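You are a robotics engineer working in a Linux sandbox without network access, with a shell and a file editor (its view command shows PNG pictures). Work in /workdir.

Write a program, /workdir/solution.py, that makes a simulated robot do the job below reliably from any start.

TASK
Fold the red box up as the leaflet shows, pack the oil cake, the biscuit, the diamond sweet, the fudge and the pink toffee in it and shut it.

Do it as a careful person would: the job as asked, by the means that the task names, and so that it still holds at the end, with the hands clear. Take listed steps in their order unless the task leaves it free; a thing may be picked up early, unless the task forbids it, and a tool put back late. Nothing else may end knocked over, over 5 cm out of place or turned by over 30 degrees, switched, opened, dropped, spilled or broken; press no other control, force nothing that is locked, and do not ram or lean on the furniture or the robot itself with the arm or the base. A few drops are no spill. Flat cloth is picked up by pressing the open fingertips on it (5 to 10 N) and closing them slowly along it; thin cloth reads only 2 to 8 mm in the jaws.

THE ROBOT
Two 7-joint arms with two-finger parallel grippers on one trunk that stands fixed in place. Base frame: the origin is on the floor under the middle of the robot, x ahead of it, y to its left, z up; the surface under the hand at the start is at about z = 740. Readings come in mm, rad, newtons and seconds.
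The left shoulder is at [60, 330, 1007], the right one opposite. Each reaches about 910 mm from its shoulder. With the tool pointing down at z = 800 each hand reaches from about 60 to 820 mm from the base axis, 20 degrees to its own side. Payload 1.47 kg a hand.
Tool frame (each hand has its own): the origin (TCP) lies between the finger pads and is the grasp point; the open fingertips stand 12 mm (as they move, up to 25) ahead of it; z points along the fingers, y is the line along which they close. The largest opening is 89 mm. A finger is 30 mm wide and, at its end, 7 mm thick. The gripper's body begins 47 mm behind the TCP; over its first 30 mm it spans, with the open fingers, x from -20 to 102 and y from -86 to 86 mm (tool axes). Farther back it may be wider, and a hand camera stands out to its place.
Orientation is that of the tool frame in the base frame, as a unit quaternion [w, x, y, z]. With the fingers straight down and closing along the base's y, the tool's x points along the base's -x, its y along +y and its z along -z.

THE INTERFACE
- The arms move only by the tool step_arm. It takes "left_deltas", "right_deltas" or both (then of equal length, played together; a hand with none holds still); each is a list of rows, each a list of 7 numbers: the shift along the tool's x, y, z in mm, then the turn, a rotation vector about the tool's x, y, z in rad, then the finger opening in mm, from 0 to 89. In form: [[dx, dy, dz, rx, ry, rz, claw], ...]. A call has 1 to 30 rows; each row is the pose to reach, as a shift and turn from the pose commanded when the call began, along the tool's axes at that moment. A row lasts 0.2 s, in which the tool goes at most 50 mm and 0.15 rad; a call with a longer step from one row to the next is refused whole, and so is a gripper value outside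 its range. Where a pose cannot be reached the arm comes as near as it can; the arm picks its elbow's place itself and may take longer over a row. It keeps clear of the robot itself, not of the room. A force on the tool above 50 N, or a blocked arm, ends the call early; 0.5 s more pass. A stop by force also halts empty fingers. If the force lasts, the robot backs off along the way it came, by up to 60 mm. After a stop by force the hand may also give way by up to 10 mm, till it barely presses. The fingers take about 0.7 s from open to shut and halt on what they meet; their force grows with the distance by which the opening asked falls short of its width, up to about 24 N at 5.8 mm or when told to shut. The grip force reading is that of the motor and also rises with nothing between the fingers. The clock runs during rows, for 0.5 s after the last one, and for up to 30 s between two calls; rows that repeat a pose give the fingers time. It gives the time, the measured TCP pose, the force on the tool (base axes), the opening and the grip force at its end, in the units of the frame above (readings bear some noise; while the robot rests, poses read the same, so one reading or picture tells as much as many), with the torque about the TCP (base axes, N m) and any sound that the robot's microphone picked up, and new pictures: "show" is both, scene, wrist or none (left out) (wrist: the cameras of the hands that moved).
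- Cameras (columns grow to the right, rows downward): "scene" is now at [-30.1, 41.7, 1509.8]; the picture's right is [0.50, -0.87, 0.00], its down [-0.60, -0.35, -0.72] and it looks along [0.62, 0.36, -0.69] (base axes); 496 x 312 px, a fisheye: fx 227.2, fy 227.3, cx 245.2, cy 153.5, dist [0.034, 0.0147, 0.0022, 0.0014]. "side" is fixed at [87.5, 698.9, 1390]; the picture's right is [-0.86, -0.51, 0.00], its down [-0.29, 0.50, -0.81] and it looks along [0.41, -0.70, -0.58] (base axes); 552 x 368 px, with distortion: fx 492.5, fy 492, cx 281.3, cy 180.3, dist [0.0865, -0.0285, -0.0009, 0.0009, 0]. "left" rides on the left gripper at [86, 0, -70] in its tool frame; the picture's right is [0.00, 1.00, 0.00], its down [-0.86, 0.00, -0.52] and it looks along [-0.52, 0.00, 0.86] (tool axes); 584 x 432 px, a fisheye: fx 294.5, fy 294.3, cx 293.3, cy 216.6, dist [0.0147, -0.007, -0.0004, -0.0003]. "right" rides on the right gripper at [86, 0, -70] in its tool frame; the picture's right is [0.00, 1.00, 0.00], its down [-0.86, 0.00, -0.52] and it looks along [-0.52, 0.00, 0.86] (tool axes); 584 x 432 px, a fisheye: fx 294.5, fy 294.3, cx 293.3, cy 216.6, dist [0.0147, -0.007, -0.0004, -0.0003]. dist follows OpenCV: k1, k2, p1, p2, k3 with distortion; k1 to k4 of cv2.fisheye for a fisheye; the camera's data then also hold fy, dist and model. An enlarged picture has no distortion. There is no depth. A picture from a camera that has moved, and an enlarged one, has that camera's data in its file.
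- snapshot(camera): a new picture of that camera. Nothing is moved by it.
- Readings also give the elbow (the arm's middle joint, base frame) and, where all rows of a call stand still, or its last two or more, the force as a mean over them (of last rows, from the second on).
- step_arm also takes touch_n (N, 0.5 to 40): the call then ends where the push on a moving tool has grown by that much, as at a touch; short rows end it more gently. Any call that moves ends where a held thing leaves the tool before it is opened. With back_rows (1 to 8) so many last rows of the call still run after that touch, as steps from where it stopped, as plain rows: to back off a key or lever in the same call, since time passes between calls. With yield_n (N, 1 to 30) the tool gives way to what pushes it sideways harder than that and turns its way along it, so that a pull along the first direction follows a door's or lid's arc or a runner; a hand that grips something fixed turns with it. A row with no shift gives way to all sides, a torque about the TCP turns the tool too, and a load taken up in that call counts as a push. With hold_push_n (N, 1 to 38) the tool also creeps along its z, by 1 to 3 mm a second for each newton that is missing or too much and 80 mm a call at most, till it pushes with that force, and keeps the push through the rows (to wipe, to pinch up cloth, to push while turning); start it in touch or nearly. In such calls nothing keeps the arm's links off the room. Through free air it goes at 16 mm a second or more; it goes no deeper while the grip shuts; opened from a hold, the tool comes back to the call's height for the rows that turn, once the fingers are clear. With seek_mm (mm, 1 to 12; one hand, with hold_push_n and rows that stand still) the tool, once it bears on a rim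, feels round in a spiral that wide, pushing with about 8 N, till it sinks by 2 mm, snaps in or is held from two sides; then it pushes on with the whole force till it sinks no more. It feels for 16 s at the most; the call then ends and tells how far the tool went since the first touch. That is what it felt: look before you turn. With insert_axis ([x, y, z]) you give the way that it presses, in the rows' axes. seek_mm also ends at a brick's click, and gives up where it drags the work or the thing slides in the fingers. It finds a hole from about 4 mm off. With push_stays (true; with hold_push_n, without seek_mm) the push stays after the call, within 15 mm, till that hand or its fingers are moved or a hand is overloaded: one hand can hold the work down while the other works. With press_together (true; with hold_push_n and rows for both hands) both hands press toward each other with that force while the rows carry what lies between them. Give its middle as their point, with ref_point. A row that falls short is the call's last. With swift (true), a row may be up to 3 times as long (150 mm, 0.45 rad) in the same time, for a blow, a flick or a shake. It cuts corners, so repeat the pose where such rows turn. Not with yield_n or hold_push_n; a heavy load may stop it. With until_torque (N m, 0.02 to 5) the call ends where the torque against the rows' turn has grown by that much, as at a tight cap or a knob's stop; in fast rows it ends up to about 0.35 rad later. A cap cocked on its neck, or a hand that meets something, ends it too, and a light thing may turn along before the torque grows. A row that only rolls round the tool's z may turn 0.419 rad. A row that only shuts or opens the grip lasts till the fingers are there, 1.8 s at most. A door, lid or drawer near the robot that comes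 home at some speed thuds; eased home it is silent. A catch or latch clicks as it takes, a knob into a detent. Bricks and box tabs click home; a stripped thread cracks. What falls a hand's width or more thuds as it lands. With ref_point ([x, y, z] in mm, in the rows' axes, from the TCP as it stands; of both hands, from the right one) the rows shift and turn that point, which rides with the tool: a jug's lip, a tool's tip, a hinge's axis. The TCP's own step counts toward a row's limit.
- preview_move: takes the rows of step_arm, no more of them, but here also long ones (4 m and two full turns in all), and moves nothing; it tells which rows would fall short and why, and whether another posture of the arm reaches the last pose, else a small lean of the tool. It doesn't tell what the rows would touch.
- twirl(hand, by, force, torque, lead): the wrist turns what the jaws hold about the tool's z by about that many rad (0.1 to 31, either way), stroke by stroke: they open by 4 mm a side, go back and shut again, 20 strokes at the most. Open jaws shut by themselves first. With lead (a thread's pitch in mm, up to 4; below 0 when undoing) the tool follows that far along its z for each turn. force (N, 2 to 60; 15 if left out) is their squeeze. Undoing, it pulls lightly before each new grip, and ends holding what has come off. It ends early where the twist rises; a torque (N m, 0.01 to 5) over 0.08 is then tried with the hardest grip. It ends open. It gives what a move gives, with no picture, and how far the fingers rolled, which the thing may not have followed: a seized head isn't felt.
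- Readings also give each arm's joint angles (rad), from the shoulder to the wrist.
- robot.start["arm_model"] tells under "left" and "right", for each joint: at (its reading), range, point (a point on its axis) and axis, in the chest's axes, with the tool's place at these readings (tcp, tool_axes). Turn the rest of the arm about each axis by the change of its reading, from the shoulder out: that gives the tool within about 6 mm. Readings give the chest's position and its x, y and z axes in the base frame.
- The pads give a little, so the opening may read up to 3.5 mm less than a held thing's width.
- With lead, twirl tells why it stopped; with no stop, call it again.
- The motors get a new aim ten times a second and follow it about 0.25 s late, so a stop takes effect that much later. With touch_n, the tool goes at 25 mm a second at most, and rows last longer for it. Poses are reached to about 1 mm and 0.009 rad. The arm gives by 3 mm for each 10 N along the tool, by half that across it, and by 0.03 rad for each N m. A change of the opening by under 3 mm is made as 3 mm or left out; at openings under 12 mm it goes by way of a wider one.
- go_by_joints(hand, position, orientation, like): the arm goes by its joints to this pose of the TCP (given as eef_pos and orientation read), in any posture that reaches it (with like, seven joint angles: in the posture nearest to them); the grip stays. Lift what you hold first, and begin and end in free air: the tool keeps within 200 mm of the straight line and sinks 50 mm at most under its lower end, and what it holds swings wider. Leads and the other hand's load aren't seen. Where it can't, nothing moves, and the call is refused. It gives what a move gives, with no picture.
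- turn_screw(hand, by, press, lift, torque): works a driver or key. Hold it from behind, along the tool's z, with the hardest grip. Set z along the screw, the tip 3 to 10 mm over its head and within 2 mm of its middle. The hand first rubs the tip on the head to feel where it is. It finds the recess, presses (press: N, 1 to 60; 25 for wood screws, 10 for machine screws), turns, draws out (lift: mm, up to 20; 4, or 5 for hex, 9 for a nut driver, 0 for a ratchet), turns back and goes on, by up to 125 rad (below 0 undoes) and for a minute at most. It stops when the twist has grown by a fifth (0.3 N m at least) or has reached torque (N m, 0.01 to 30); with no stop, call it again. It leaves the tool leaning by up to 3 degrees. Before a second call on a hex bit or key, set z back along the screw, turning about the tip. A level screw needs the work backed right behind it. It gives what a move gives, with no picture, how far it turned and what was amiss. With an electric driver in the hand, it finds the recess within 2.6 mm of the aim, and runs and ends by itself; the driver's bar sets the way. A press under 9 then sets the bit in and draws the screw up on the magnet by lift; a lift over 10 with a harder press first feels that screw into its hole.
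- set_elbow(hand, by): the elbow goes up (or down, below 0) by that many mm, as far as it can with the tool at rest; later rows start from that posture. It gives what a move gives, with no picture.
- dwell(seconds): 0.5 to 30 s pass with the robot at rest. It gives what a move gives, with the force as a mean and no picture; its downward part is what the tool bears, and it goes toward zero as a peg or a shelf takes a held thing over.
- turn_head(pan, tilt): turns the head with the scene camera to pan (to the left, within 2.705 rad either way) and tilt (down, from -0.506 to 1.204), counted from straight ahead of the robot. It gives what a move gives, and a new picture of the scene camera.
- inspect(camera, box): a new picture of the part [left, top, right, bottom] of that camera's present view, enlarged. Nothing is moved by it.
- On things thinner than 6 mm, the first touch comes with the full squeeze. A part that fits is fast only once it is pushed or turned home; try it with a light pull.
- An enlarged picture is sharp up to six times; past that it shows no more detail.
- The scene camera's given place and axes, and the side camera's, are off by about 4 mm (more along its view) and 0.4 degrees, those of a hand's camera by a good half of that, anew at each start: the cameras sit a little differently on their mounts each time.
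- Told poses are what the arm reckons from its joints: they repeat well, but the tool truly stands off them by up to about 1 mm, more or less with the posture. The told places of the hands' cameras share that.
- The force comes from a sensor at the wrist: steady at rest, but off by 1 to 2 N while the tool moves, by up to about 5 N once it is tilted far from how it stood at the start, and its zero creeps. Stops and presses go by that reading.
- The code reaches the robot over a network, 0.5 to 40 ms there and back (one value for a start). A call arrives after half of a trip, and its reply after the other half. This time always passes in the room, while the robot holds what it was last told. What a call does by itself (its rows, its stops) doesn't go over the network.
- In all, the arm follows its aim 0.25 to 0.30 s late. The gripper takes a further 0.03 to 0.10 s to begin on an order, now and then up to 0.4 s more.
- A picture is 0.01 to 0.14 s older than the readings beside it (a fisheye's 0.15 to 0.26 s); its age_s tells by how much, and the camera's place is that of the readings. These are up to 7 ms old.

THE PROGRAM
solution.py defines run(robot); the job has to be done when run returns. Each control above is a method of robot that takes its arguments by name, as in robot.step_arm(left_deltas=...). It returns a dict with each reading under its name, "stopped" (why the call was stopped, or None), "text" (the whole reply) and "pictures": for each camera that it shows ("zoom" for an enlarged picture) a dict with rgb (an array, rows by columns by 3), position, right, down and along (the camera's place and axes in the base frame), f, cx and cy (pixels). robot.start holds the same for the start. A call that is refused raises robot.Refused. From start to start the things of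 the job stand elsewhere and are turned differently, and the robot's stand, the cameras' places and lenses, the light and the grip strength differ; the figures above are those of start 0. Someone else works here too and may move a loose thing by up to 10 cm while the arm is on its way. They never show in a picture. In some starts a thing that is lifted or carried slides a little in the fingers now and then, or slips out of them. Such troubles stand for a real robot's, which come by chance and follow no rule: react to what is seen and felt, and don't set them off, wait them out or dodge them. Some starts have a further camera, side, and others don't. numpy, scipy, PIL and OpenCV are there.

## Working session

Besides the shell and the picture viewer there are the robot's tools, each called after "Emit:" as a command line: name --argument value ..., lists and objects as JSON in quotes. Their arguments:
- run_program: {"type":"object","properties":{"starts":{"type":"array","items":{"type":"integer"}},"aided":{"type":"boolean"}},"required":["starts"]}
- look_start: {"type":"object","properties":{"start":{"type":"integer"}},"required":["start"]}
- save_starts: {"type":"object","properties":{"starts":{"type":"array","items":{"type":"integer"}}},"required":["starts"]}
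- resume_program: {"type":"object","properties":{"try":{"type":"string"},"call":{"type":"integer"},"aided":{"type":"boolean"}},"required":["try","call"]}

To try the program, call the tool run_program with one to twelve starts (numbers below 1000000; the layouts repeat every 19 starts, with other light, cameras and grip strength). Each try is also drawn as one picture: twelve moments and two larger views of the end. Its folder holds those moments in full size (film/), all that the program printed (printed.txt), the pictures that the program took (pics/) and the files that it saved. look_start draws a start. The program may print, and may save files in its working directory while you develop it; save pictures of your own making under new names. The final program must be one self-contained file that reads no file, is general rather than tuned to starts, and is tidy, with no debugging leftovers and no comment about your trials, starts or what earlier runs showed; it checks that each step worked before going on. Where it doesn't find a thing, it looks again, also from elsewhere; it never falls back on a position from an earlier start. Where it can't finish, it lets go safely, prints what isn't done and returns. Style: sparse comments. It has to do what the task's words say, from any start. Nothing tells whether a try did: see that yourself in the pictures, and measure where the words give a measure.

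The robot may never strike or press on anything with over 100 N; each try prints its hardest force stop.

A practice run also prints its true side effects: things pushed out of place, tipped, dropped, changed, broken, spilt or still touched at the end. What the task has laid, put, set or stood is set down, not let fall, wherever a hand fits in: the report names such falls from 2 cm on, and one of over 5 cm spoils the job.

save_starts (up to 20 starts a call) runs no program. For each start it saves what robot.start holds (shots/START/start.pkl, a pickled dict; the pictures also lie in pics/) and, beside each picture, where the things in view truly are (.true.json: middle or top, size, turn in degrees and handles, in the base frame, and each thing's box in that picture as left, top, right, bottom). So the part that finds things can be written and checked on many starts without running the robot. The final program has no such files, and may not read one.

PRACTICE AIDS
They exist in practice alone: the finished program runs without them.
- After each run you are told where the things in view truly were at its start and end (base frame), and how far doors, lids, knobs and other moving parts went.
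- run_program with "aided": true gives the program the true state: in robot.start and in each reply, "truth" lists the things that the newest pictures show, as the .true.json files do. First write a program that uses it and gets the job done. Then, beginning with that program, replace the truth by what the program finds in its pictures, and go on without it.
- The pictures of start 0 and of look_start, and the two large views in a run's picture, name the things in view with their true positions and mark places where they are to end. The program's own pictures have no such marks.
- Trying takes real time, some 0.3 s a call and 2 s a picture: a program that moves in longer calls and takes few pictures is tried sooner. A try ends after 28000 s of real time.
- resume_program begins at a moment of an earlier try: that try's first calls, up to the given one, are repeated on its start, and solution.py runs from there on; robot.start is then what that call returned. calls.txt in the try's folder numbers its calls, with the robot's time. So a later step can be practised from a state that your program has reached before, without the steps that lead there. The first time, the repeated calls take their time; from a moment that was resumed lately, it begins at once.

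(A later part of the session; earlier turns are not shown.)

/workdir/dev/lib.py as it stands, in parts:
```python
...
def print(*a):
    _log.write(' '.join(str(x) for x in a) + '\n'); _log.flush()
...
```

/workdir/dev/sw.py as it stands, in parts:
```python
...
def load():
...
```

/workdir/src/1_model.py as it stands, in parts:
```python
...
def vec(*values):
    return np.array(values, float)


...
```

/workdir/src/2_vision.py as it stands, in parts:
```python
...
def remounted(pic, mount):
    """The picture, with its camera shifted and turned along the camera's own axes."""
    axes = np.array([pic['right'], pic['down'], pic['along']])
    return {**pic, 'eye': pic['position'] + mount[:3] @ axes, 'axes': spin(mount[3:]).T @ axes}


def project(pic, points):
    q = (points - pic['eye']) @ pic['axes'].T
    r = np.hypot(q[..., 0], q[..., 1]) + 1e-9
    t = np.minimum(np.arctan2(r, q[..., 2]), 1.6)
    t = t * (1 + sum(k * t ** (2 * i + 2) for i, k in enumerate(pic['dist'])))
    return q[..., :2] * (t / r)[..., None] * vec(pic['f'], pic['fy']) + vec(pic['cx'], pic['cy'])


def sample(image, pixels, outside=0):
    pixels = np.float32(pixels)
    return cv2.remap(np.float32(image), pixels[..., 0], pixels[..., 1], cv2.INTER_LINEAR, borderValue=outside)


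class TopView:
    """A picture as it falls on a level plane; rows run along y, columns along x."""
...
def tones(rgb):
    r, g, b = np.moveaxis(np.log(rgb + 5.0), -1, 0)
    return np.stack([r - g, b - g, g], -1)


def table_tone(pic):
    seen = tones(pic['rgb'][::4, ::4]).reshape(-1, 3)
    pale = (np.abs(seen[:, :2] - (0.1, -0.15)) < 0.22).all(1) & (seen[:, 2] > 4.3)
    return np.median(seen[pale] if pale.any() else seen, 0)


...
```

```bash
cd /workdir && for d in runs/07[01]_* runs/069_*; do echo "## $d"; grep -E "bite \('(left|right)', (0|180)|arc<lift_side" $d/log.txt | cut -c1-120 | head -6; done
```

```text
## runs/070_start190
   == bite ('left', 0, 131.5, 12.5) -> [118.9  -0.4] [415.4 -51.4 187.5]   
[54] 98.0 arc<lift_side  |l F=[11.6 -0.3  0.3] w=42.4 gf=6.0 RS=26
[55] 100.0 arc<lift_side  |l F=[10.8 -2.5  6.5] w=42.4 gf=6.2 RS=51
   == bite ('right', 180, 131.5, 12.5) -> [124.  -1.] [415.3 -51.4 187.5]   
[74] 145.2 arc<lift_side  |r F=[-9.4 -0.1  0.8] w=41.6 gf=4.7 q=[-105  -45  127  102   43   61   87] LS=32
[75] 147.1 arc<lift_side  |r F=[-7.3 -0.1  1.8] w=41.3 gf=4.2 q=[-102  -43  126  104   42   61   88] LS=47
## runs/070_start191
   == bite ('left', 0, 131.5, 12.5) -> [116.7  -0.6] [ 460.  -137.7  183.6]   
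[64] 118.7 arc<lift_side  |l F=[12.3 -1.   0.7] w=42.4 gf=6.2 RS=24
[65] 120.7 arc<lift_side  |l F=[12.6 -4.8  8.5] w=42.9 gf=6.6 RS=50
   == bite ('right', 180, 131.5, 12.5) -> [125.4  -0.8] [ 459.5 -138.2  183.7]   
[84] 165.7 arc<lift_side  |r F=[-9.1 -0.4  0.9] w=41.3 gf=5.5 LS=32
[85] 167.7 arc<lift_side  |r F=[-7.2  0.6  2.5] w=40.8 gf=3.8 LS=49
## runs/070_start192
   == bite ('left', 0, 131.5, 12.5) -> [116.   -0.7] [ 464.  -227.7  188.3]   
[49] 88.5 arc<lift_side  |l F=[12. -2.  1.] w=42.5 gf=6.3 ERR=[-11.9  -2.3  -2. ] RS=23
[50] 90.1 arc<lift_side  |l F=[12.  -3.2  4.5] w=42.5 gf=6.3 ERR=[-17.3  -3.1  -3.5] ODD left hand out of reach, approac
[51] 90.8 arc<lift_side  |l F=[11.8 -3.   4.7] w=42.5 gf=6.5 ERR=[-17.1  -3.1  -3.3] ODD left hand out of reach, approac
[52] 91.6 arc<lift_side  |l F=[11.7 -3.   4.7] w=42.5 gf=6.6 ERR=[-16.9  -3.1  -3.2] ODD left hand out of reach, approac
   == bite ('right', 180, 131.5, 12.5) -> [124.5  -0.6] [ 464.2 -228.1  188.5]   
## runs/070_start200
   == bite ('left', 0, 131.5, 12.5) -> [116.8  -1. ] [ 458.2 -135.8  184. ]   
[59] 107.5 arc<lift_side  |l F=[12.5 -1.4  0.6] w=42.8 gf=6.5 RS=24
[60] 109.5 arc<lift_side  |l F=[12.  -3.7  7.8] w=42.8 gf=6.6 RS=50
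   == bite ('right', 180, 131.5, 12.5) -> [121.8  -1.1] [ 458.1 -136.2  184. ]   
[80] 155.6 arc<lift_side  |r F=[-9.2  0.7  0.4] w=41.6 gf=5.0 LS=32
[81] 157.6 arc<lift_side  |r F=[-7.6  0.8  2.4] w=41.6 gf=4.2 LS=49
## runs/070_start202
   == bite ('left', 0, 131.5, 12.5) -> [117.6  -0.7] [ 445.5 -203.7  183.5]   
[64] 118.7 arc<lift_side  |l F=[11.  -1.1  0.5] w=41.9 gf=5.8 RS=24
[65] 120.5 arc<lift_side  |l F=[10.8 -2.6  5.1] w=41.9 gf=6.0 ERR=[-12.   -1.7  -0.4] ODD left hand out of reach, approa
[66] 121.2 arc<lift_side  |l F=[12.1 -2.8  6.8] w=42.5 gf=7.1 ODD left hand out of reach, approached as far as the arm c
   == bite ('right', 180, 131.5, 12.5) -> [123.7  -1.3] [ 446.3 -203.4  183.8]   
[86] 168.6 arc<lift_side  |r F=[-9.8  0.4  0.8] w=41.9 gf=4.8 LS=31
## runs/070_start203
   == bite ('left', 0, 131.5, 12.5) -> [116.9  -0.7] [ 462.6 -119.8  185. ]   
[64] 117.5 arc<lift_side  |l F=[12.5 -1.   0.5] w=42.4 gf=6.4 RS=24
[65] 119.5 arc<lift_side  |l F=[12.8 -3.7  8.5] w=42.4 gf=6.8 RS=50
   == bite ('right', 180, 131.5, 12.5) -> [123.9  -0.8] [ 462.5 -120.6  185. ]   
[85] 166.0 arc<lift_side  |r F=[-9.9  0.2  0.7] w=41.6 gf=4.6 LS=32
[86] 168.0 arc<lift_side  |r F=[-7.5  0.3  3.2] w=41.3 gf=3.8 LS=50
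## runs/070_start205
   == bite ('left', 0, 131.5, 12.5) -> [116.2  -1.2] [ 445.3 -211.2  179.3]   
[54] 98.0 arc<lift_side  |l F=[11.4 -1.4  0.2] w=42.3 gf=6.3 RS=23
[55] 99.6 arc<lift_side  |l F=[12.1 -3.4  5.2] w=42.9 gf=6.4 ERR=[-15.4  -1.2  -2.9] ODD left hand out of reach, approac
[56] 100.4 arc<lift_side  |l F=[11.8 -3.2  5.4] w=42.9 gf=7.0 ERR=[-15.3  -1.3  -2.9] ODD left hand out of reach, approa
[57] 101.1 arc<lift_side  |l F=[11.7 -3.2  5.2] w=42.9 gf=6.4 ERR=[-15.2  -1.3  -2.8] ODD left hand out of reach, approa
   == bite ('right', 180, 131.5, 12.5) -> [124.1  -0.6] [ 445.9 -212.2  179.5]   
## runs/070_start206
   == bite ('left', 0, 131.5, 12.5) -> [117.4  -0.7] [ 450.  -155.2  184.8]   
[54] 98.9 arc<lift_side  |l F=[13.  -1.8  0.7] w=42.0 gf=7.0 RS=24
[55] 100.9 arc<lift_side  |l F=[11.8 -4.   7. ] w=42.0 gf=7.2 RS=49
   == bite ('right', 180, 131.5, 12.5) -> [124.1  -1.8] [ 450.  -155.2  184.9]   
[74] 148.0 arc<lift_side  |r F=[-9.2 -0.1  0.4] w=41.2 gf=4.3 LS=32
[75] 150.0 arc<lift_side  |r F=[-0.2 -0.5 -0.5] w=39.7 LS=10
## runs/070_start207
   == bite ('left', 0, 131.5, 12.5) -> [119.   -0.9] [ 455.3 -225.7  182.4]   
[69] 128.8 arc<lift_side  |l F=[11.9 -1.8  0.3] w=42.3 gf=6.2 ERR=[-11.5  -1.5  -1.6] RS=23
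[70] 130.5 arc<lift_side  |l F=[11.8 -3.7  6.1] w=42.3 gf=6.6 ERR=[-13.2  -1.7   0.5] ODD left hand out of reach, approa
[71] 131.3 arc<lift_side  |l F=[11.7 -3.5  6.1] w=42.3 gf=6.5 ERR=[-13.1  -1.7   0.6] ODD left hand out of reach, approa
   == bite ('right', 180, 131.5, 12.5) -> [122.9  -1.2] [ 455.  -226.5  182.7]   
[91] 178.6 arc<lift_side  |r F=[-9.1  0.1  0.8] w=41.2 gf=5.1 LS=32
## runs/070_start208
   == bite ('left', 0, 131.5, 12.5) -> [117.3  -0.4] [ 440.3 -171.8  186. ]   
[54] 99.4 arc<lift_side  |l F=[12.5 -1.1  0. ] w=41.7 gf=6.1 RS=25
[55] 101.2 arc<lift_side  |l F=[12.4 -3.4  5. ] w=42.1 gf=6.2 ERR=[-12.9  -2.4  -0.8] ODD left hand out of reach, approa
[56] 102.0 arc<lift_side  |l F=[12.3 -3.4  5.4] w=42.1 gf=6.4 ODD left hand out of reach, approached as far as the arm c
   == bite ('right', 180, 131.5, 12.5) -> [125.3  -0.7] [ 439.6 -172.6  186.2]   
[76] 150.2 arc<lift_side  |r F=[-9.6 -0.3  0.5] w=41.7 gf=4.9 LS=32
## runs/070_start214
   == bite ('left', 0, 131.5, 12.5) -> [117.8  -0.9] [ 435.4 -114.7  183.5]   
[50] 93.2 arc<lift_side  |l F=[11.8 -1.2  0.7] w=42.5 gf=6.1 RS=24
[51] 95.1 arc<lift_side  |l F=[12.1 -4.3  8.5] w=42.9 gf=6.5 RS=51
   == bite ('right', 180, 131.5, 12.5) -> [124.8  -0.5] [ 435.5 -115.2  183.6]   
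[70] 139.8 arc<lift_side  |r F=[-8.9  0.2  0.2] w=42.5 gf=4.5 LS=32
[71] 141.7 arc<lift_side  |r F=[-7.8  0.4  2.5] w=42.5 gf=3.8 LS=50
## runs/070_start218
   == bite ('left', 0, 131.5, 12.5) -> [116.9  -0.6] [ 461.2 -197.2  187.2]   
[59] 106.4 arc<lift_side  |l F=[11.9 -0.4  0.7] w=41.6 gf=5.5 RS=24
[60] 107.9 arc<lift_side  |l F=[12.  -3.7  4.8] w=41.6 gf=6.4 ERR=[-15.4  -2.4  -2.7] ODD left hand out of reach, approa
[61] 108.7 arc<lift_side  |l F=[11.8 -3.6  4.9] w=41.6 gf=6.3 ERR=[-15.2  -2.4  -2.6] ODD left hand out of reach, approa
[62] 109.4 arc<lift_side  |l F=[11.7 -3.5  5.1] w=41.6 gf=6.0 ERR=[-15.1  -2.5  -2.4] ODD left hand out of reach, approa
   == bite ('right', 180, 131.5, 12.5) -> [124.7  -1.1] [ 460.7 -197.8  187.3]   
## runs/071_start228
   == bite ('left', 0, 131.5, 12.5) -> [119.4  -0.6] [413.1 -63.3 187.2]   
[54] 95.9 arc<lift_side  |l F=[ 0.1  0.3 -0.3] w=40.4 STOP stopped in row 3 (right hand): the force on the tool passed i
   == bite ('left', 0, 131.5, 12.5) -> [119.2  -0.7] [417.4 -61.3 186.9]   
[73] 126.7 arc<lift_side  |l F=[12.8 -0.4  0.8] w=42.8 gf=6.7 RS=26
[74] 128.6 arc<lift_side  |l F=[12.2 -3.2  8.1] w=42.8 gf=6.8 RS=51
   == bite ('left', 0, 131.5, 12.5) -> None [421.6 -60.7 186.5]   
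## runs/071_start229
   == bite ('left', 0, 131.5, 12.5) -> [118.2  -0.8] [ 456.8 -130.5  182.6]   
[64] 118.3 arc<lift_side  |l F=[11.5 -1.4  0.1] w=41.6 gf=5.9 RS=23
[65] 120.3 arc<lift_side  |l F=[13.1 -5.1  8.5] w=42.4 gf=7.7 RS=47
   == bite ('right', 180, 131.5, 12.5) -> [122.7  -0.6] [ 457.5 -131.2  182.7]   
[85] 166.0 arc<lift_side  |r F=[-9.4 -0.2  0.4] w=41.2 gf=4.6 LS=31
[86] 167.9 arc<lift_side  |r F=[-7.7  1.2  2.7] w=40.8 gf=4.4 LS=49
## runs/071_start230
   == bite ('left', 0, 131.5, 12.5) -> [116.7  -0.7] [ 472.8 -238.3  186.5]   
[49] 87.6 arc<lift_side  |l F=[12.1 -2.5  0.2] w=42.1 gf=6.0 RS=23
[50] 89.4 arc<lift_side  |l F=[11.8 -4.   4.6] w=42.5 gf=6.7 ERR=[-15.   -2.   -2.4] ODD left hand out of reach, approac
[51] 90.1 arc<lift_side  |l F=[11.5 -3.7  4.8] w=42.1 gf=6.2 ERR=[-14.9  -2.   -2.3] ODD left hand out of reach, approac
   == bite ('right', 180, 131.5, 12.5) -> [125.1  -0.7] [ 473.4 -238.5  186.7]   
[71] 137.6 arc<lift_side  |r F=[-9.   0.6  0.3] w=41.3 gf=4.8 LS=32
## runs/071_start231
   == bite ('left', 0, 131.5, 12.5) -> [117.8  -0.6] [ 439.1 -178.3  181.1]   
[54] 99.9 arc<lift_side  |l F=[11.4 -1.5  0.2] w=43.2 gf=6.1 RS=24
[55] 102.5 arc<lift_side  |l F=[11.3 -3.4  7.6] w=43.6 gf=7.0 RS=49
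   == bite ('right', 180, 131.5, 12.5) -> [122.6  -0.2] [ 438.8 -178.7  181.2]   
[75] 149.0 arc<lift_side  |r F=[-9.7 -1.   1.4] w=42.4 gf=5.3 LS=32
[76] 151.0 arc<lift_side  |r F=[ 0.2 -0.3  0.3] w=39.6 LS=18
## runs/071_start232
   == bite ('left', 0, 131.5, 12.5) -> [118.9  -0.7] [ 432.6 -186.7  184.1]   
[59] 108.9 arc<lift_side  |l F=[12.4 -1.   0.3] w=42.8 gf=6.0 RS=24
[60] 110.6 arc<lift_side  |l F=[12.5 -3.2  4.9] w=42.8 gf=6.6 ERR=[-14.7  -1.4  -2.1] ODD left hand out of reach, approa
[61] 111.4 arc<lift_side  |l F=[12.5 -3.1  4.9] w=42.8 gf=6.5 ERR=[-14.5  -1.5  -2. ] ODD left hand out of reach, approa
   == bite ('right', 180, 131.5, 12.5) -> [123.4  -0.7] [ 432.7 -187.6  184.2]   
[81] 159.1 arc<lift_side  |r F=[-9.4 -0.2  0.9] w=42.0 gf=5.4 LS=32
## runs/071_start233
   == bite ('left', 0, 131.5, 12.5) -> [120.1  -0.5] [ 444.  -118.9  182.3]   
[48] 89.2 arc<lift_side  |l F=[11.5 -1.2  0.5] w=42.0 gf=5.7 RS=24
[49] 91.2 arc<lift_side  |l F=[11.4 -3.1  7.1] w=42.4 gf=6.9 RS=49
   == bite ('right', 180, 131.5, 12.5) -> [122.3  -0.9] [ 444.2 -119.9  182.3]   
[68] 136.2 arc<lift_side  |r F=[-8.9  0.1  0.7] w=42.0 gf=4.3 LS=32
[69] 138.1 arc<lift_side  |r F=[-8.   0.9  2.8] w=41.6 gf=4.0 LS=49
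## runs/071_start234
   == bite ('left', 0, 131.5, 12.5) -> [116.4  -0.7] [ 443.1 -169.3  182.1]   
[54] 94.6 arc<lift_side  |l F=[11.4 -0.9  0.7] w=42.9 gf=6.2 RS=23
[55] 96.3 arc<lift_side  |l F=[12.9 -3.8  6.5] w=43.6 gf=7.2 ODD left hand out of reach, approached as far as the arm ca
[56] 97.1 arc<lift_side  |l F=[12.9 -3.9  6.7] w=43.1 gf=6.7 ODD left hand out of reach, approached as far as the arm ca
   == bite ('right', 180, 131.5, 12.5) -> [123.3  -0.6] [ 442.4 -169.8  182.2]   
[77] 144.5 arc<lift_side  |r F=[-9.6 -0.2  1.1] w=42.0 gf=5.9 LS=32
## runs/071_start235
   == bite ('left', 0, 131.5, 12.5) -> [117.4  -1.1] [ 445.8 -267.6  180. ]   
[49] 88.1 arc<lift_side  |l F=[11.5 -1.1  0.1] w=42.2 gf=6.3 ERR=[-11.8  -0.6  -2.4] RS=22
[50] 91.2 arc<lift_side  |l F=[-0.3  0.2  0.2] w=39.4 RS=7
## runs/069_start190
   == bite ('left', 0, 131.5, 12.5) -> [118.6  -0.4] [413.8 -50.6 187.8]   
[53] 95.7 arc<lift_side  |l F=[11.9 -0.6  0.6] w=42.4 gf=5.8 RS=25
[54] 97.6 arc<lift_side  |l F=[12.1 -3.   6.9] w=42.4 gf=6.4 RS=48
   == bite ('right', 180, 131.5, 12.5) -> [124.5  -1.3] [414.1 -51.4 187.8]   
[73] 143.0 arc<lift_side  |r F=[-8.5 -0.4  0.3] w=41.3 gf=5.1 LS=33
[74] 144.9 arc<lift_side  |r F=[ 0.4 -0.5 -0.3] w=39.7 LS=13
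## runs/069_start191
   == bite ('left', 0, 131.5, 12.5) -> [116.2  -0.5] [ 459.8 -137.7  183.6]   
[64] 117.6 arc<lift_side  |l F=[12.9 -0.   1. ] w=42.4 gf=6.4 RS=24
[65] 119.6 arc<lift_side  |l F=[12.8 -4.1  8.7] w=42.9 gf=7.3 RS=49
   == bite ('right', 180, 131.5, 12.5) -> [125.3  -0.7] [ 459.2 -139.1  183.7]   
[84] 164.8 arc<lift_side  |r F=[-9.2 -0.3  0.4] w=42.1 gf=5.3 LS=32
[85] 166.8 arc<lift_side  |r F=[-6.8  0.2  2.1] w=41.6 gf=3.8 LS=50
## runs/069_start192
   == bite ('left', 0, 131.5, 12.5) -> [117.   -0.5] [ 463.4 -228.1  187.6]   
[49] 88.5 arc<lift_side  |l F=[11.3 -1.5  0.7] w=42.5 gf=6.8 ERR=[-11.3  -1.5  -1.6] RS=23
[50] 90.5 arc<lift_side  |l F=[11.6 -3.6  5.8] w=42.5 gf=6.9 ERR=[-13.2  -2.   -0.3] RS=43
   == bite ('right', 180, 131.5, 12.5) -> [123.8  -1. ] [ 463.2 -228.4  187.7]   
[69] 134.6 arc<lift_side  |r F=[-9.3 -0.3  0.7] w=42.0 gf=5.1 LS=32
[70] 136.5 arc<lift_side  |r F=[ 0.3 -0.1  0.1] w=40.3 LS=14
## runs/069_start193
   == bite ('left', 0, 131.5, 12.5) -> [116.9  -0.7] [ 441.4 -177.   180.8]   
[54] 97.4 arc<lift_side  |l F=[13.1 -0.9  0.8] w=42.0 gf=6.4 RS=24
[55] 99.1 arc<lift_side  |l F=[13.  -3.2  6.3] w=42.0 gf=6.8 ERR=[-13.8  -1.4  -0.9] ODD left hand out of reach, approac
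[56] 99.9 arc<lift_side  |l F=[14.  -4.   7.8] w=42.5 gf=7.4 ODD left hand out of reach, approached as far as the arm ca
   == bite ('right', 180, 131.5, 12.5) -> [125.4  -0.7] [ 440.2 -178.   181. ]   
[76] 145.9 arc<lift_side  |r F=[-8.9 -0.7  0.4] w=42.0 gf=4.9 LS=32
## runs/069_start194
   == bite ('left', 0, 131.5, 12.5) -> [116.3  -0.9] [ 455.3 -230.9  178.9]   
[54] 96.4 arc<lift_side  |l F=[11.7 -1.1  0.3] w=41.9 gf=5.8 RS=23
[55] 97.9 arc<lift_side  |l F=[11.6 -3.7  4.4] w=41.9 gf=6.1 ERR=[-15.5  -0.5  -3.6] ODD left hand out of reach, approac
[56] 98.7 arc<lift_side  |l F=[11.5 -3.3  4.9] w=41.9 gf=6.0 ERR=[-15.3  -0.6  -3.4] ODD left hand out of reach, approac
[57] 99.4 arc<lift_side  |l F=[11.5 -3.2  4.7] w=41.9 gf=6.0 ERR=[-15.2  -0.6  -3.3] ODD left hand out of reach, approac
   == bite ('right', 180, 131.5, 12.5) -> [124.7  -1.3] [ 455.8 -231.2  179. ]   
## runs/069_start195
   == bite ('left', 0, 131.5, 12.5) -> [117.   -0.6] [ 445.2 -120.4  181.9]   
[49] 85.7 arc<lift_side  |l F=[13.  -1.4  0.4] w=42.2 gf=6.2 RS=24
[50] 87.6 arc<lift_side  |l F=[12.5 -4.3  8.6] w=42.2 gf=6.9 RS=50
   == bite ('right', 180, 131.5, 12.5) -> [124.   -0.9] [ 445.1 -121.7  182. ]   
[69] 131.9 arc<lift_side  |r F=[-8.7  0.   0.8] w=41.9 gf=4.0 LS=32
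[70] 133.8 arc<lift_side  |r F=[-7.   1.1  2.3] w=41.6 gf=3.6 LS=49
## runs/069_start196
   == bite ('left', 0, 131.5, 12.5) -> [117.5  -1.5] [ 432.  -161.9  185.6]   
[54] 95.1 arc<lift_side  |l F=[12.2 -0.3  0.9] w=42.9 gf=5.9 RS=25
[55] 97.4 arc<lift_side  |l F=[11.8 -2.5  6. ] w=43.2 gf=6.3 ODD left hand out of reach, approached as far as the arm ca
[56] 98.2 arc<lift_side  |l F=[11.6 -2.5  6. ] w=43.2 gf=6.6 ODD left hand out of reach, approached as far as the arm ca
   == bite ('right', 180, 131.5, 12.5) -> [124.   -0.8] [ 432.  -162.5  185.7]   
[76] 146.0 arc<lift_side  |r F=[-9.   0.1  0.5] w=41.6 gf=4.5 LS=32
## runs/069_start197
   == bite ('left', 0, 131.5, 12.5) -> [117.6  -0.7] [ 447.  -276.3  179.9]   
[49] 88.6 arc<lift_side  |l F=[11.9 -0.9 -0.1] w=42.0 gf=6.6 ERR=[-12.1  -1.   -2.5] RS=23
[50] 90.6 arc<lift_side  |l F=[12.1 -5.5  6.5] w=42.5 gf=7.0 RS=46
   == bite ('right', 180, 131.5, 12.5) -> [124.4  -0.8] [ 447.7 -276.3  180. ]   
[70] 137.7 arc<lift_side  |r F=[-9.3  0.6  1.1] w=41.2 gf=4.5 LS=32
[71] 139.6 arc<lift_side  |r F=[ 0.5  0.4 -0.1] w=39.5 LS=16
## runs/069_start198
   == bite ('left', 0, 131.5, 12.5) -> [119.2  -0.7] [ 456.8 -149.6  183.9]   
[59] 106.1 arc<lift_side  |l F=[11.7 -1.2  0.4] w=41.6 gf=6.0 RS=23
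[60] 108.0 arc<lift_side  |l F=[12.1 -4.6  7.1] w=42.0 gf=6.6 RS=48
   == bite ('right', 180, 131.5, 12.5) -> [120.7  -0.8] [ 457.3 -150.2  184. ]   
[80] 153.5 arc<lift_side  |r F=[-9.4 -0.7  0.6] w=42.0 gf=4.7 LS=31
[81] 155.4 arc<lift_side  |r F=[-7.5  0.1  2.4] w=41.6 gf=3.7 LS=48
## runs/069_start199
   == bite ('left', 0, 131.5, 12.5) -> [116.6  -0.6] [ 462.3 -204.5  187.4]   
[59] 109.5 arc<lift_side  |l F=[12.6 -2.5  0.5] w=42.4 gf=6.5 RS=24
[60] 111.0 arc<lift_side  |l F=[12.  -3.7  3.8] w=42.4 gf=6.1 ERR=[-16.   -2.7  -4.2] ODD left hand out of reach, approa
[61] 111.8 arc<lift_side  |l F=[12.2 -3.4  4. ] w=42.4 gf=6.3 ERR=[-15.8  -2.8  -4. ] ODD left hand out of reach, approa
[62] 112.6 arc<lift_side  |l F=[11.9 -3.2  4. ] w=42.4 gf=6.4 ERR=[-15.7  -2.8  -3.9] ODD left hand out of reach, approa
   == bite ('right', 180, 131.5, 12.5) -> [123.6  -0.8] [ 462.3 -203.7  187.7]   
## runs/069_start201
   == bite ('left', 0, 131.5, 12.5) -> [117.6  -0.6] [452.  -92.7 181.1]   
[64] 119.8 arc<lift_side  |l F=[11.1 -0.3  0.8] w=42.5 gf=5.8 RS=25
[65] 121.7 arc<lift_side  |l F=[11.5 -3.2  8. ] w=42.7 gf=6.2 RS=50
   == bite ('right', 180, 131.5, 12.5) -> [123.8  -0.6] [452.3 -93.8 181.2]   
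[85] 167.9 arc<lift_side  |r F=[-9.8  0.3  0.4] w=42.5 gf=4.5 LS=32
[86] 169.8 arc<lift_side  |r F=[-7.8  1.3  2.5] w=42.0 gf=3.8 LS=49
## runs/069_start204
   == bite ('left', 0, 131.5, 12.5) -> [117.5  -0.8] [ 451.1 -139.3  178.1]   
[49] 86.7 arc<lift_side  |l F=[13.  -0.6  0.8] w=42.0 gf=6.3 RS=24
[50] 88.7 arc<lift_side  |l F=[12.4 -4.6  8.3] w=42.0 gf=6.9 RS=50
   == bite ('right', 180, 131.5, 12.5) -> [124.8  -1. ] [ 450.5 -140.9  178.2]   
[69] 134.2 arc<lift_side  |r F=[-9.2 -0.2  0.2] w=41.5 gf=4.8 LS=31
[70] 136.1 arc<lift_side  |r F=[-0.1 -0.   0. ] w=40.0 LS=11
```

```bash
cd /workdir && cut -c1-200 runs/071_start234/log.txt | awk '/^\[25[5-9]\]/{f=1} f' | head -70; grep -h "lift_side" runs/07[01]*/log.txt | grep -o "ODD.*" | sed -E 's/[0-9.]+/N/g' | sort | uniq -c; grep -h "lift_side" runs/07[01]*/log.txt | grep -o "short by [0-9.]* mm" | sort | uniq -c
```

```text
[255] 543.9 fly<view  |l F=[0.  0.5 0.2] w=88.9 q=[ 67  26 -23  91  11  65  61]
[256]  picture<view snapshot
      see biscuit [472.1 -98.7   0. ] 0.6 err=[1.1 0.3] 0
      see oil cake [ 493.5 -151.6    0. ] 0.6 err=[ 0.5 -0.6] 0
   == spot ('biscuit',) -> None [ 451.2 -131.2  180. ]   
   == pack ('biscuit',) -> True [ 451.2 -131.2  180. ]   
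[257] 547.7 fly<view  |l F=[0.3 0.4 0.4] w=88.9 q=[ 47   0 -22 124   0  56 -65]
[258]  picture<view snapshot
      see diamond sweet [475.6 117.6  66. ] 0.89 err=[ 0.6 -0.4] -2
      see fudge [512.8 189.2   0. ] 0.49 err=[ 0.8 -2.8] 3
      see pink toffee [557.2 122.8  87. ] 0.79 err=[ 0.2 -0.2] 1
   == spot ('diamond sweet',) -> None [ 451.2 -131.2  180. ]   
[259] 549.8 fly<pick  |l F=[-0.1  0.6  0.1] w=48.4 q=[ 50  12 -23 128   7  41 -92]
[260] 550.5 pick<g  |l F=[0.1 0.4 0.2] w=48.4
[261] 554.5 touch<pick  |l F=[0.3 0.1 1.1] w=48.4
[262] 555.5 pick<g  |l F=[0.2 0.5 0.4] w=48.4
[263] 557.2 squeeze<pick  |l F=[0.2 0.5 0.5] w=31.7 gf=2.6
[264] 558.7 squeeze<pick  |l F=[0.2 0.5 0.4] w=31.7 gf=4.1
[265] 560.1 pick<g  |l F=[ 0.1  0.6 -0.1] w=31.7 gf=3.9 <diamond sweet [476.0, 117.0, 812.0] -81.0 0>
   == pick  -> True [ 451.2 -131.2  180. ]   
[266] 561.9 fly<put  |l F=[0.5 0.6 0.6] w=29.7 q=[ 58  19 -22 119  10  44 -39] left-tool <diamond sweet [470.0, 59.0, 753.0] -52.0 15>
[267] 565.4 fly<put  |l F=[0.2 0.6 0.5] w=29.7 q=[ 75  42 -31  86  23  59  62]
[268]  picture<sees_box snapshot
   == sees_box True 0.6 [-0.1 -0.5 -0.6]
[269] 569.5 touch<put  |l F=[0.1 0.3 0.6] w=29.7
[270] 573.5 touch<put  |l F=[0.3 0.5 0.9] w=29.7
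[271] 575.1 put<g  |l F=[0.1 0.3 0.5] w=38.5
[272] 576.6 put<g  |l F=[0.1 0.3 0.7] w=38.5
   == put ('diamond sweet', array([ 445.2, -158.2,  384. ]), 0) -> True [ 451.2 -131.2  180. ]   
[273] 578.9 fly<view  |l F=[0.4 0.4 0.5] w=88.9 q=[ 81  25 -29  82  12  76  51]
[274]  picture<view snapshot
   == look  -> None [ 451.2 -132.7  179.3] err=[-1.2 -0.3 -0.7]  [0.93]
[275] 582.4 fly<view  |l F=[-0.1  0.   0.3] w=88.9 q=[ 59   0 -35 123   0  56 -65]
[276]  picture<view snapshot
      see diamond sweet [508.  193.6 132. ] 0.28 err=[ 38.  134.6] 37
[277] 585.4 fly<view  |l F=[0.3 0.3 0.3] w=88.9 q=[  55    5  -30  118    3   58 -137]
[278]  picture<view snapshot
      see diamond sweet [471.2  68.8 123. ] 0.15 err=[1.2 9.8] 28
[279] 590.0 fly<view  |l F=[0.3 0.4 0.4] w=88.9 q=[ 54  -2 -26 125  -1  56   8]
[280]  picture<view snapshot
      see diamond sweet [518.4 191.6 120. ] 0.48 err=[ 48.4 132.6] 25
      see fudge [514.4 190.4   0. ] 0.49 err=[ 2.4 -1.6] 3
      see pink toffee [557.6 122.4  84. ] 0.86 err=[ 0.6 -0.6] -2
[281] 591.5 fly<view  |l F=[-0.1  0.1  0.3] w=88.9 q=[ 47   0 -31 123   0  57  -4]
[282]  picture<view snapshot
      see diamond sweet [478.8  72.8 123. ] 0.14 err=[ 8.8 13.8] 28
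[283] 593.7 fly<view  |l F=[0.3 0.8 0.5] w=88.9 q=[ 64  15 -21 105   6  61  59]
[284]  picture<view snapshot
      see diamond sweet [474.3  56.5  99. ] 0.42 err=[ 4.3 -2.5] 4
      see oil cake [ 493.1 -153.2    0. ] 0.48 err=[ 0.1 -2.2] 0
      see biscuit [471.7 -99.1   0. ] 0.61 err=[ 0.7 -0.1] 0
[285] 597.5 fly<view  |l F=[0.4 0.4 0.3] w=88.9 q=[ 47   6 -16 117   2  58 -60]
[286]  picture<view snapshot
      see diamond sweet [473.5  58.1 102. ] 0.36 err=[ 3.5 -0.9] 7
[287] 599.3 fly<view  |l F=[0.1 0.1 0.5] w=88.9 q=[ 40  -2 -20 126  -1  56 -69]
[288]  picture<view snapshot
      see diamond sweet [505.2 191.2   0. ] 0.32 err=[ 35.2 132.2] 85
[289] 600.3 settle<let_go  |r F=[0.4 0.  0.4] w=88.9
[290] 602.9 let_go<g  |r F=[-0.   0.1  0.3] w=88.9
[291] 603.8 settle<let_go  |l F=[0.  0.4 0.5] w=88.9
[292] 606.4 let_go<g  |l F=[0.2 0.6 0.4] w=88.9
   == let_go () -> None [ 451.2 -132.7  179.3]   
real 981
     17 ODD left hand out of reach, approached as far as the arm can: row N (row N: the arm would meet the other arm; short by N mm and N rad)
      9 ODD left hand out of reach, approached as far as the arm can: row N (row N: the arm would meet the other arm; short by N mm and N rad) RS=N
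      1 short by 11.0 mm
      3 short by 13.0 mm
      2 short by 15.0 mm
      4 short by 16.0 mm
      2 short by 18.0 mm
      1 short by 27.0 mm
      4 short by 3.0 mm
      3 short by 4.0 mm
      2 short by 5.0 mm
      1 short by 6.0 mm
      1 short by 7.0 mm
      2 short by 8.0 mm
```

```bash
cd /workdir && grep -h "ODD" runs/07[01]*/log.txt | grep -v "start228" | sed -E 's/^\[[0-9]+\] [0-9.]+ //; s/ +\|.*ODD/ /; s/[0-9.]+/N/g' | cut -c1-190 | sort | uniq -c | sort -rn | head -20; ls runs/071_start234/ runs/071_start234/pics | head -20; ls dev
```

```text
     12 overview<look  right hand out of reach, approached as far as the arm can: row N (row N: the arm would meet the robot's body; short by N mm and N rad)
     12 arc<lift_side  left hand out of reach, approached as far as the arm can: row N (row N: the arm would meet the other arm; short by N mm and N rad)
      9 arc<lift_side  left hand out of reach, approached as far as the arm can: row N (row N: the arm would meet the other arm; short by N mm and N rad) RS=N
      5 lift_side<fold_side  left hand out of reach, approached as far as the arm can: row N (row N: the arm would meet the other arm; short by N mm and N rad)
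      5 fold_side<g  left hand out of reach, approached as far as the arm can: row N (row N: the arm would meet the other arm; short by N mm and N rad)
runs/071_start234/:
calls.txt
data.pkl
film
film.png
log.txt
pics
printed.txt
solution.py

runs/071_start234/pics:
000_left.json
000_left.png
000_right.json
000_right.png
000_scene.json
000_scene.png
000_side.json
000_side.png
003_scene.json
dbg.py
e1.py
e10.py
e11.py
e12.py
e13.py
e14.py
e15.py
e16.py
e17.py
e18.py
e19.py
e2.py
e20.py
e21.py
e22.py
e23.py
e3.py
e4.py
e5.py
e6.py
e7.py
e8.py
e8b.py
e9.py
job.py
lay.py
lib.py
mock.py
mover.py
moves.py
off.py
pic.py
r1.py
r2.py
spy.py
st.py
state.py
sub.py
sw.py
sw1.py
sw2.py
sw3.py
sw4.py
sw5.py
sw6.py
sw7.py
t1.py
t2.py
t3.py
tone.py
tone2.py
tone3.py
tone4.py
tone5.py
tone6.py
tone7.py
```

```bash
cd /workdir && ls runs/071_start234/pics | grep -E "^2[78]" | head -20; grep -l "left-tool" runs/06[5-9]*/log.txt runs/07*/log.txt | while read f; do echo "$f $(grep -E 'left-tool' $f | grep -E 'put|pick' | cut -c1-170 | head -3)"; done | grep -v "txt $" | head -20; cat dev/tone7.py; python3 - <<'E'
from PIL import Image
import glob
fs=[f for n in (276,284,286,288) for f in glob.glob(f'/workdir/runs/071_start234/pics/{n}_left.png')]
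print(fs)
ims=[Image.open(f).crop((0,0,584,300)) for f in fs]
W=Image.new('RGB',(1168,600))
for i,m in enumerate(ims): W.paste(m,((i%2)*584,(i//2)*300))
W.save('/tmp/v.png')
E
```

```text
271_left.json
271_left.png
277_left.json
277_left.png
279_left.json
279_left.png
282_left.json
282_left.png
runs/068_start18/log.txt [270] 592.7 pick<g  |l F=[ 0.4  1.2 -0.2] w=27.9 left-tool
runs/069_start191/log.txt [237] 528.8 squeeze<pick  |l F=[0.9 0.2 1.1] w=41.3 gf=3.3 left-tool
runs/069_start192/log.txt [209] 462.1 squeeze<pick  |l F=[ 0.6 -1.   0.5] w=41.3 gf=4.6 left-tool
runs/069_start193/log.txt [217] 481.0 squeeze<pick  |l F=[ 0.6 -0.   0.2] w=42.9 left-tool
runs/069_start194/log.txt [270] 577.3 fly<put  |l F=[ 0.4 -1.1 -0.3] w=27.5 left-tool <fudge [506.0, -13.0, 754.0] -7.0 16>
runs/069_start201/log.txt [240] 527.9 squeeze<pick  |l F=[-0.2 -0.1  0.4] w=42.0 gf=4.5 left-tool
runs/069_start204/log.txt [210] 472.2 squeeze<pick  |l F=[0.4 0.1 0.6] w=40.8 gf=2.4 left-tool
runs/070_start190/log.txt [214] 481.4 squeeze<pick  |l F=[ 0.4 -0.2  0.9] w=41.3 gf=3.8 left-tool
runs/070_start191/log.txt [225] 505.7 squeeze<pick  |l F=[0.7 0.2 1.1] w=38.3 gf=20.5 left-tool
[226] 506.4 squeeze<pick  |l F=[0.5 0.2 1. ] w=41.3 gf=3.7 left-tool
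runs/070_start192/log.txt [213] 477.2 squeeze<pick  |l F=[ 0.7 -1.   0.7] w=40.8 gf=2.4 left-tool
runs/070_start203/log.txt [226] 501.8 squeeze<pick  |l F=[ 0.3 -0.1  0.4] w=42.4 gf=4.2 left-tool
[227] 502.9 squeeze<pick  |l F=[ 0.2 -0.1  0.3] w=41.9 gf=3.3 left-tool
runs/070_start205/log.txt [219] 488.5 squeeze<pick  |l F=[ 0.4 -0.1  0.8] w=41.7 gf=3.4 left-tool
runs/070_start207/log.txt [233] 508.4 squeeze<pick  |l F=[-0.8  0.3  1.5] w=41.7 gf=5.8 left-tool
runs/070_start208/log.txt [217] 492.2 squeeze<pick  |l F=[ 0.1 -0.  -0. ] w=41.3 left-tool
runs/070_start218/log.txt [226] 491.2 squeeze<pick  |l F=[ 0.2 -0.3  0.7] w=42.3 left-tool
runs/071_start229/log.txt [233] 516.5 squeeze<pick  |l F=[ 0.3 -0.7  0.7] w=41.2 gf=2.2 left-tool
runs/071_start232/log.txt [222] 493.9 squeeze<pick  |l F=[ 0.1 -0.4  0.7] w=42.0 gf=5.7 left-tool
runs/071_start233/log.txt [209] 473.7 squeeze<pick  |l F=[0.5 0.1 0.8] w=40.9 gf=1.6 left-tool
import sys; sys.path.insert(0,'dev')
from tone import *
import os
if not os.path.exists('/tmp/cases.pkl'):
    C=list(cases('runs/0[56][6-9]*/data.pkl')); B={}; FC=[]
    for f in sorted(glob.glob('runs/0[56][6-9]*/data.pkl')):
        run=f.split('/')[1]; D=pickle.load(open(f,'rb'))
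        for d in D:
            if d['cam']=='left' and 'find_sweets' in d['where']:
                b=find_board(remounted(d['pic'], d['mounts']['left']),vec(560,150))
                if b is not None: B[run]=b; print(run,b,[(k,v['centre'],v['yaw']) for k,v in d['all'].items() if 'leaf' in k and 'let' not in k or 'board' in k or 'tray' in k])
        for d in D:
            if d['cam']!='left' or not d['folds'].get('back') or run not in B: continue
            pic = remounted(d['pic'], d['mounts']['left'])
            c=placed(vec(0,0,0),d['place']); px=project(pic,c)
            if not (60<px[0]<520 and 30<px[1]<220): continue
            for n,sw in SWEETS.items():
                t=d['all'].get(n)
                if t and np.linalg.norm(np.subtract(t['centre'][:2],c[:2]))>230: FC.append((run,d['n'],n,pic,c,t['centre']))
    pickle.dump(([c[:-1] for c in C if c[0] in B],B,FC),open('/tmp/cases.pkl','wb'))
C,B,FC=pickle.load(open('/tmp/cases.pkl','rb'))
T={};F={};bad=[]
def tile(pic,place,s,p,txt):
    view = TopView(pic, place, 50, .8, 18); a=np.uint8(view.rgb)[...,::-1].copy()
    c,_=cv2.findContours(np.uint8(view.cover([lifted(s.outline,18)],p)),0,1); cv2.drawContours(a,c,-1,(255,0,0),1)
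    cv2.putText(a,txt,(1,10),0,.3,(0,255,255)); bad.append(a)
for run,k,n,pic,place,inbox in C:
    s=SWEETS[n]; p,o=find_sweet(pic,s,place,3 if inbox else 8,B[run]); e=np.linalg.norm(p[:2]-place[:2])
    near=np.linalg.norm(pic['eye'][:2]-place[:2])<115
    T.setdefault(n,[]).append((o,e,abs(wrap(p[2]-place[2],0,s.period))*(s.period>45),near))
    if e>5 or o<.38: tile(pic,place,s,p,f'{run[9:]} {k} {o:.2f} e{e:.0f}')
for run,k,n,pic,c,t in FC:
    p,o=find_sweet(pic,SWEETS[n],c,3,B[run])
    if np.linalg.norm(p[:2]-t[:2])>30:
        F.setdefault(n,[]).append(o)
        if o>.3: tile(pic,p,SWEETS[n],p,f'F {n[:4]} {run[9:]} {k} {o:.2f}')
for n in SWEETS:
    a=np.array(T[n]); b=a[a[:,3]>0]
    print(n,len(a),'score',np.percentile(a[:,0],[0,5,10,50]),'err',np.percentile(a[:,1],[50,90,100]),'near err',np.percentile(b[:,1],[50,90,100]),'yaw',np.percentile(b[:,2],[50,100]),'| false',np.percentile(F.get(n,[0]),[50,90,100]))
if bad:
    bad=bad[:30]; bad+=[bad[0]*0]*(-len(bad)%10)
    cv2.imwrite('v/a.png',np.vstack([np.hstack(bad[i:i+10]) for i in range(0,len(bad),10)]))
[]
```

View /tmp/v.png

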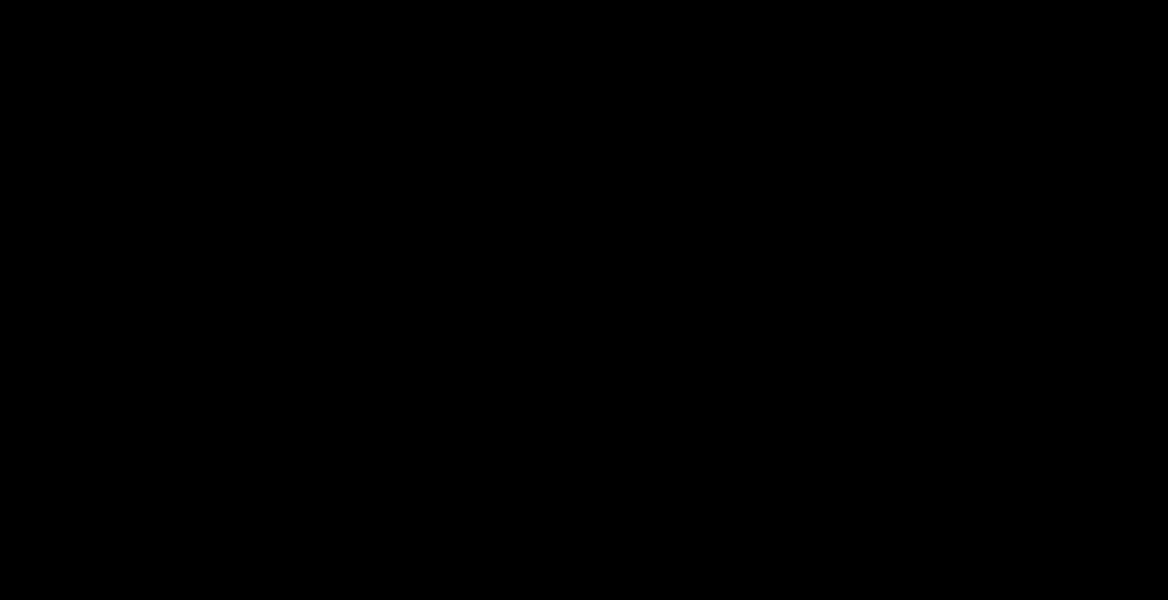

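```bash
cd /workdir && cat dev/tone.py | head -30; python3 - <<'E'
import pickle,sys,numpy as np,cv2
sys.path.insert(0,'dev')
from tone import *
D=pickle.load(open('runs/071_start234/data.pkl','rb'))
tiles=[]
for d in D:
    if d['n'] in (276,278,280,282,284,286,288):
        pic=remounted(d['pic'],d['mounts']['left'])
        v=TopView(pic,vec(480,110),130,1,16); a=np.uint8(v.rgb)[::-1,:,::-1].copy()
        cv2.putText(a,str(d['n']),(2,12),0,.5,(0,255,255)); tiles.append(a)
        print(d['n'],project(pic,vec(470,59,755)),table_tone(pic), tones(sample(cv2.GaussianBlur(pic['rgb'],(0,0),2),project(pic,vec(470,59,761))[None,None]))-table_tone(pic))
tiles.append(tiles[0]*0)
cv2.imwrite('/tmp/v.png',np.vstack([np.hstack(tiles[:4]),np.hstack(tiles[4:])]))
E
```

```text
import sys, pickle, glob
sys.path.insert(0,'/workdir')
exec(''.join(open(f).read() for f in sorted(glob.glob('/workdir/src/[1-7]*.py'))))
np.set_printoptions(suppress=True, precision=2, linewidth=200)
def cases(pattern):
    for f in sorted(glob.glob(pattern)):
        for d in pickle.load(open(f,'rb')):
            if d['cam']!='left' or not ({'spot','find_sweets'} & set(d['where'])): continue
            pic = remounted(d['pic'], d['mounts']['left'])
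            for n, s in SWEETS.items():
                t = d['truth'].get(n)
                if not t: continue
                place = vec(*t['centre'][:2], t['yaw'] - 33.2*(n=='diamond sweet'))
                px = project(pic, vec(*t['centre']))
                if not (40 < px[0] < 540 and 25 < px[1] < 215): continue
                inbox = beyond(unplaced(np.r_[place[:2],0], d['place'])[:2], WALLS) < 0
                yield f.split('/')[1], d['n'], n, pic, place, inbox, d
if __name__ == '__main__':
    R = {}
    for run, k, n, pic, place, inbox, d in cases('runs/05[6-9]*/data.pkl'):
        s = SWEETS[n]; base = 3 if inbox else BOARD_TOP
        shape = np.vstack([lifted(s.outline*.85, z) for z in (base+5, base + min(s.height, 20))])
        view = TopView(pic, place, 50, 1, base+10)
        seen = tones(cv2.GaussianBlur(view.rgb,(0,0),.7)) - table_tone(pic)
        m = view.cover([shape], place) > 0
        p, sc = find_sweet(pic, s, place, base)
        R.setdefault((n, inbox), []).append((run, *np.median(seen[m],0), *seen[m].std(0), sc, np.linalg.norm(p[:2]-place[:2])))
    for key in sorted(R):
        a = np.array([r[1:] for r in R[key]])
        print(key, len(a), 'tone', SWEETS[key[0]].tone, 'med', np.median(a[:,:3],0), 'min', a[:,:3].min(0), 'max', a[:,:3].max(0), 'sd', a[:,3:6].mean(0), 'score', np.percentile(a[:,6],[0,10,50]), 'err', np.percentile(a[:,7],[50,90,100]))
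276 [303.59  61.77] [ 0.11 -0.13  5.04] [[[-0.   -0.05 -0.02]]]
278 [230.42 104.07] [ 0.12 -0.15  4.89] [[[-0.02 -0.02 -0.05]]]
280 [363.09 117.66] [ 0.11 -0.13  4.96] [[[-0.01 -0.03 -0.04]]]
282 [448.43 140.55] [ 0.11 -0.13  4.88] [[[ 0.   -0.05  0.06]]]
284 [189.99  87.94] [ 0.12 -0.15  4.93] [[[ 0.03 -0.06  0.14]]]
286 [300.15 134.16] [ 0.12 -0.14  4.96] [[[ 0.02 -0.05  0.08]]]
288 [302.35  17.65] [ 0.11 -0.13  5.  ] [[[-0.01 -0.03 -0.09]]]
```

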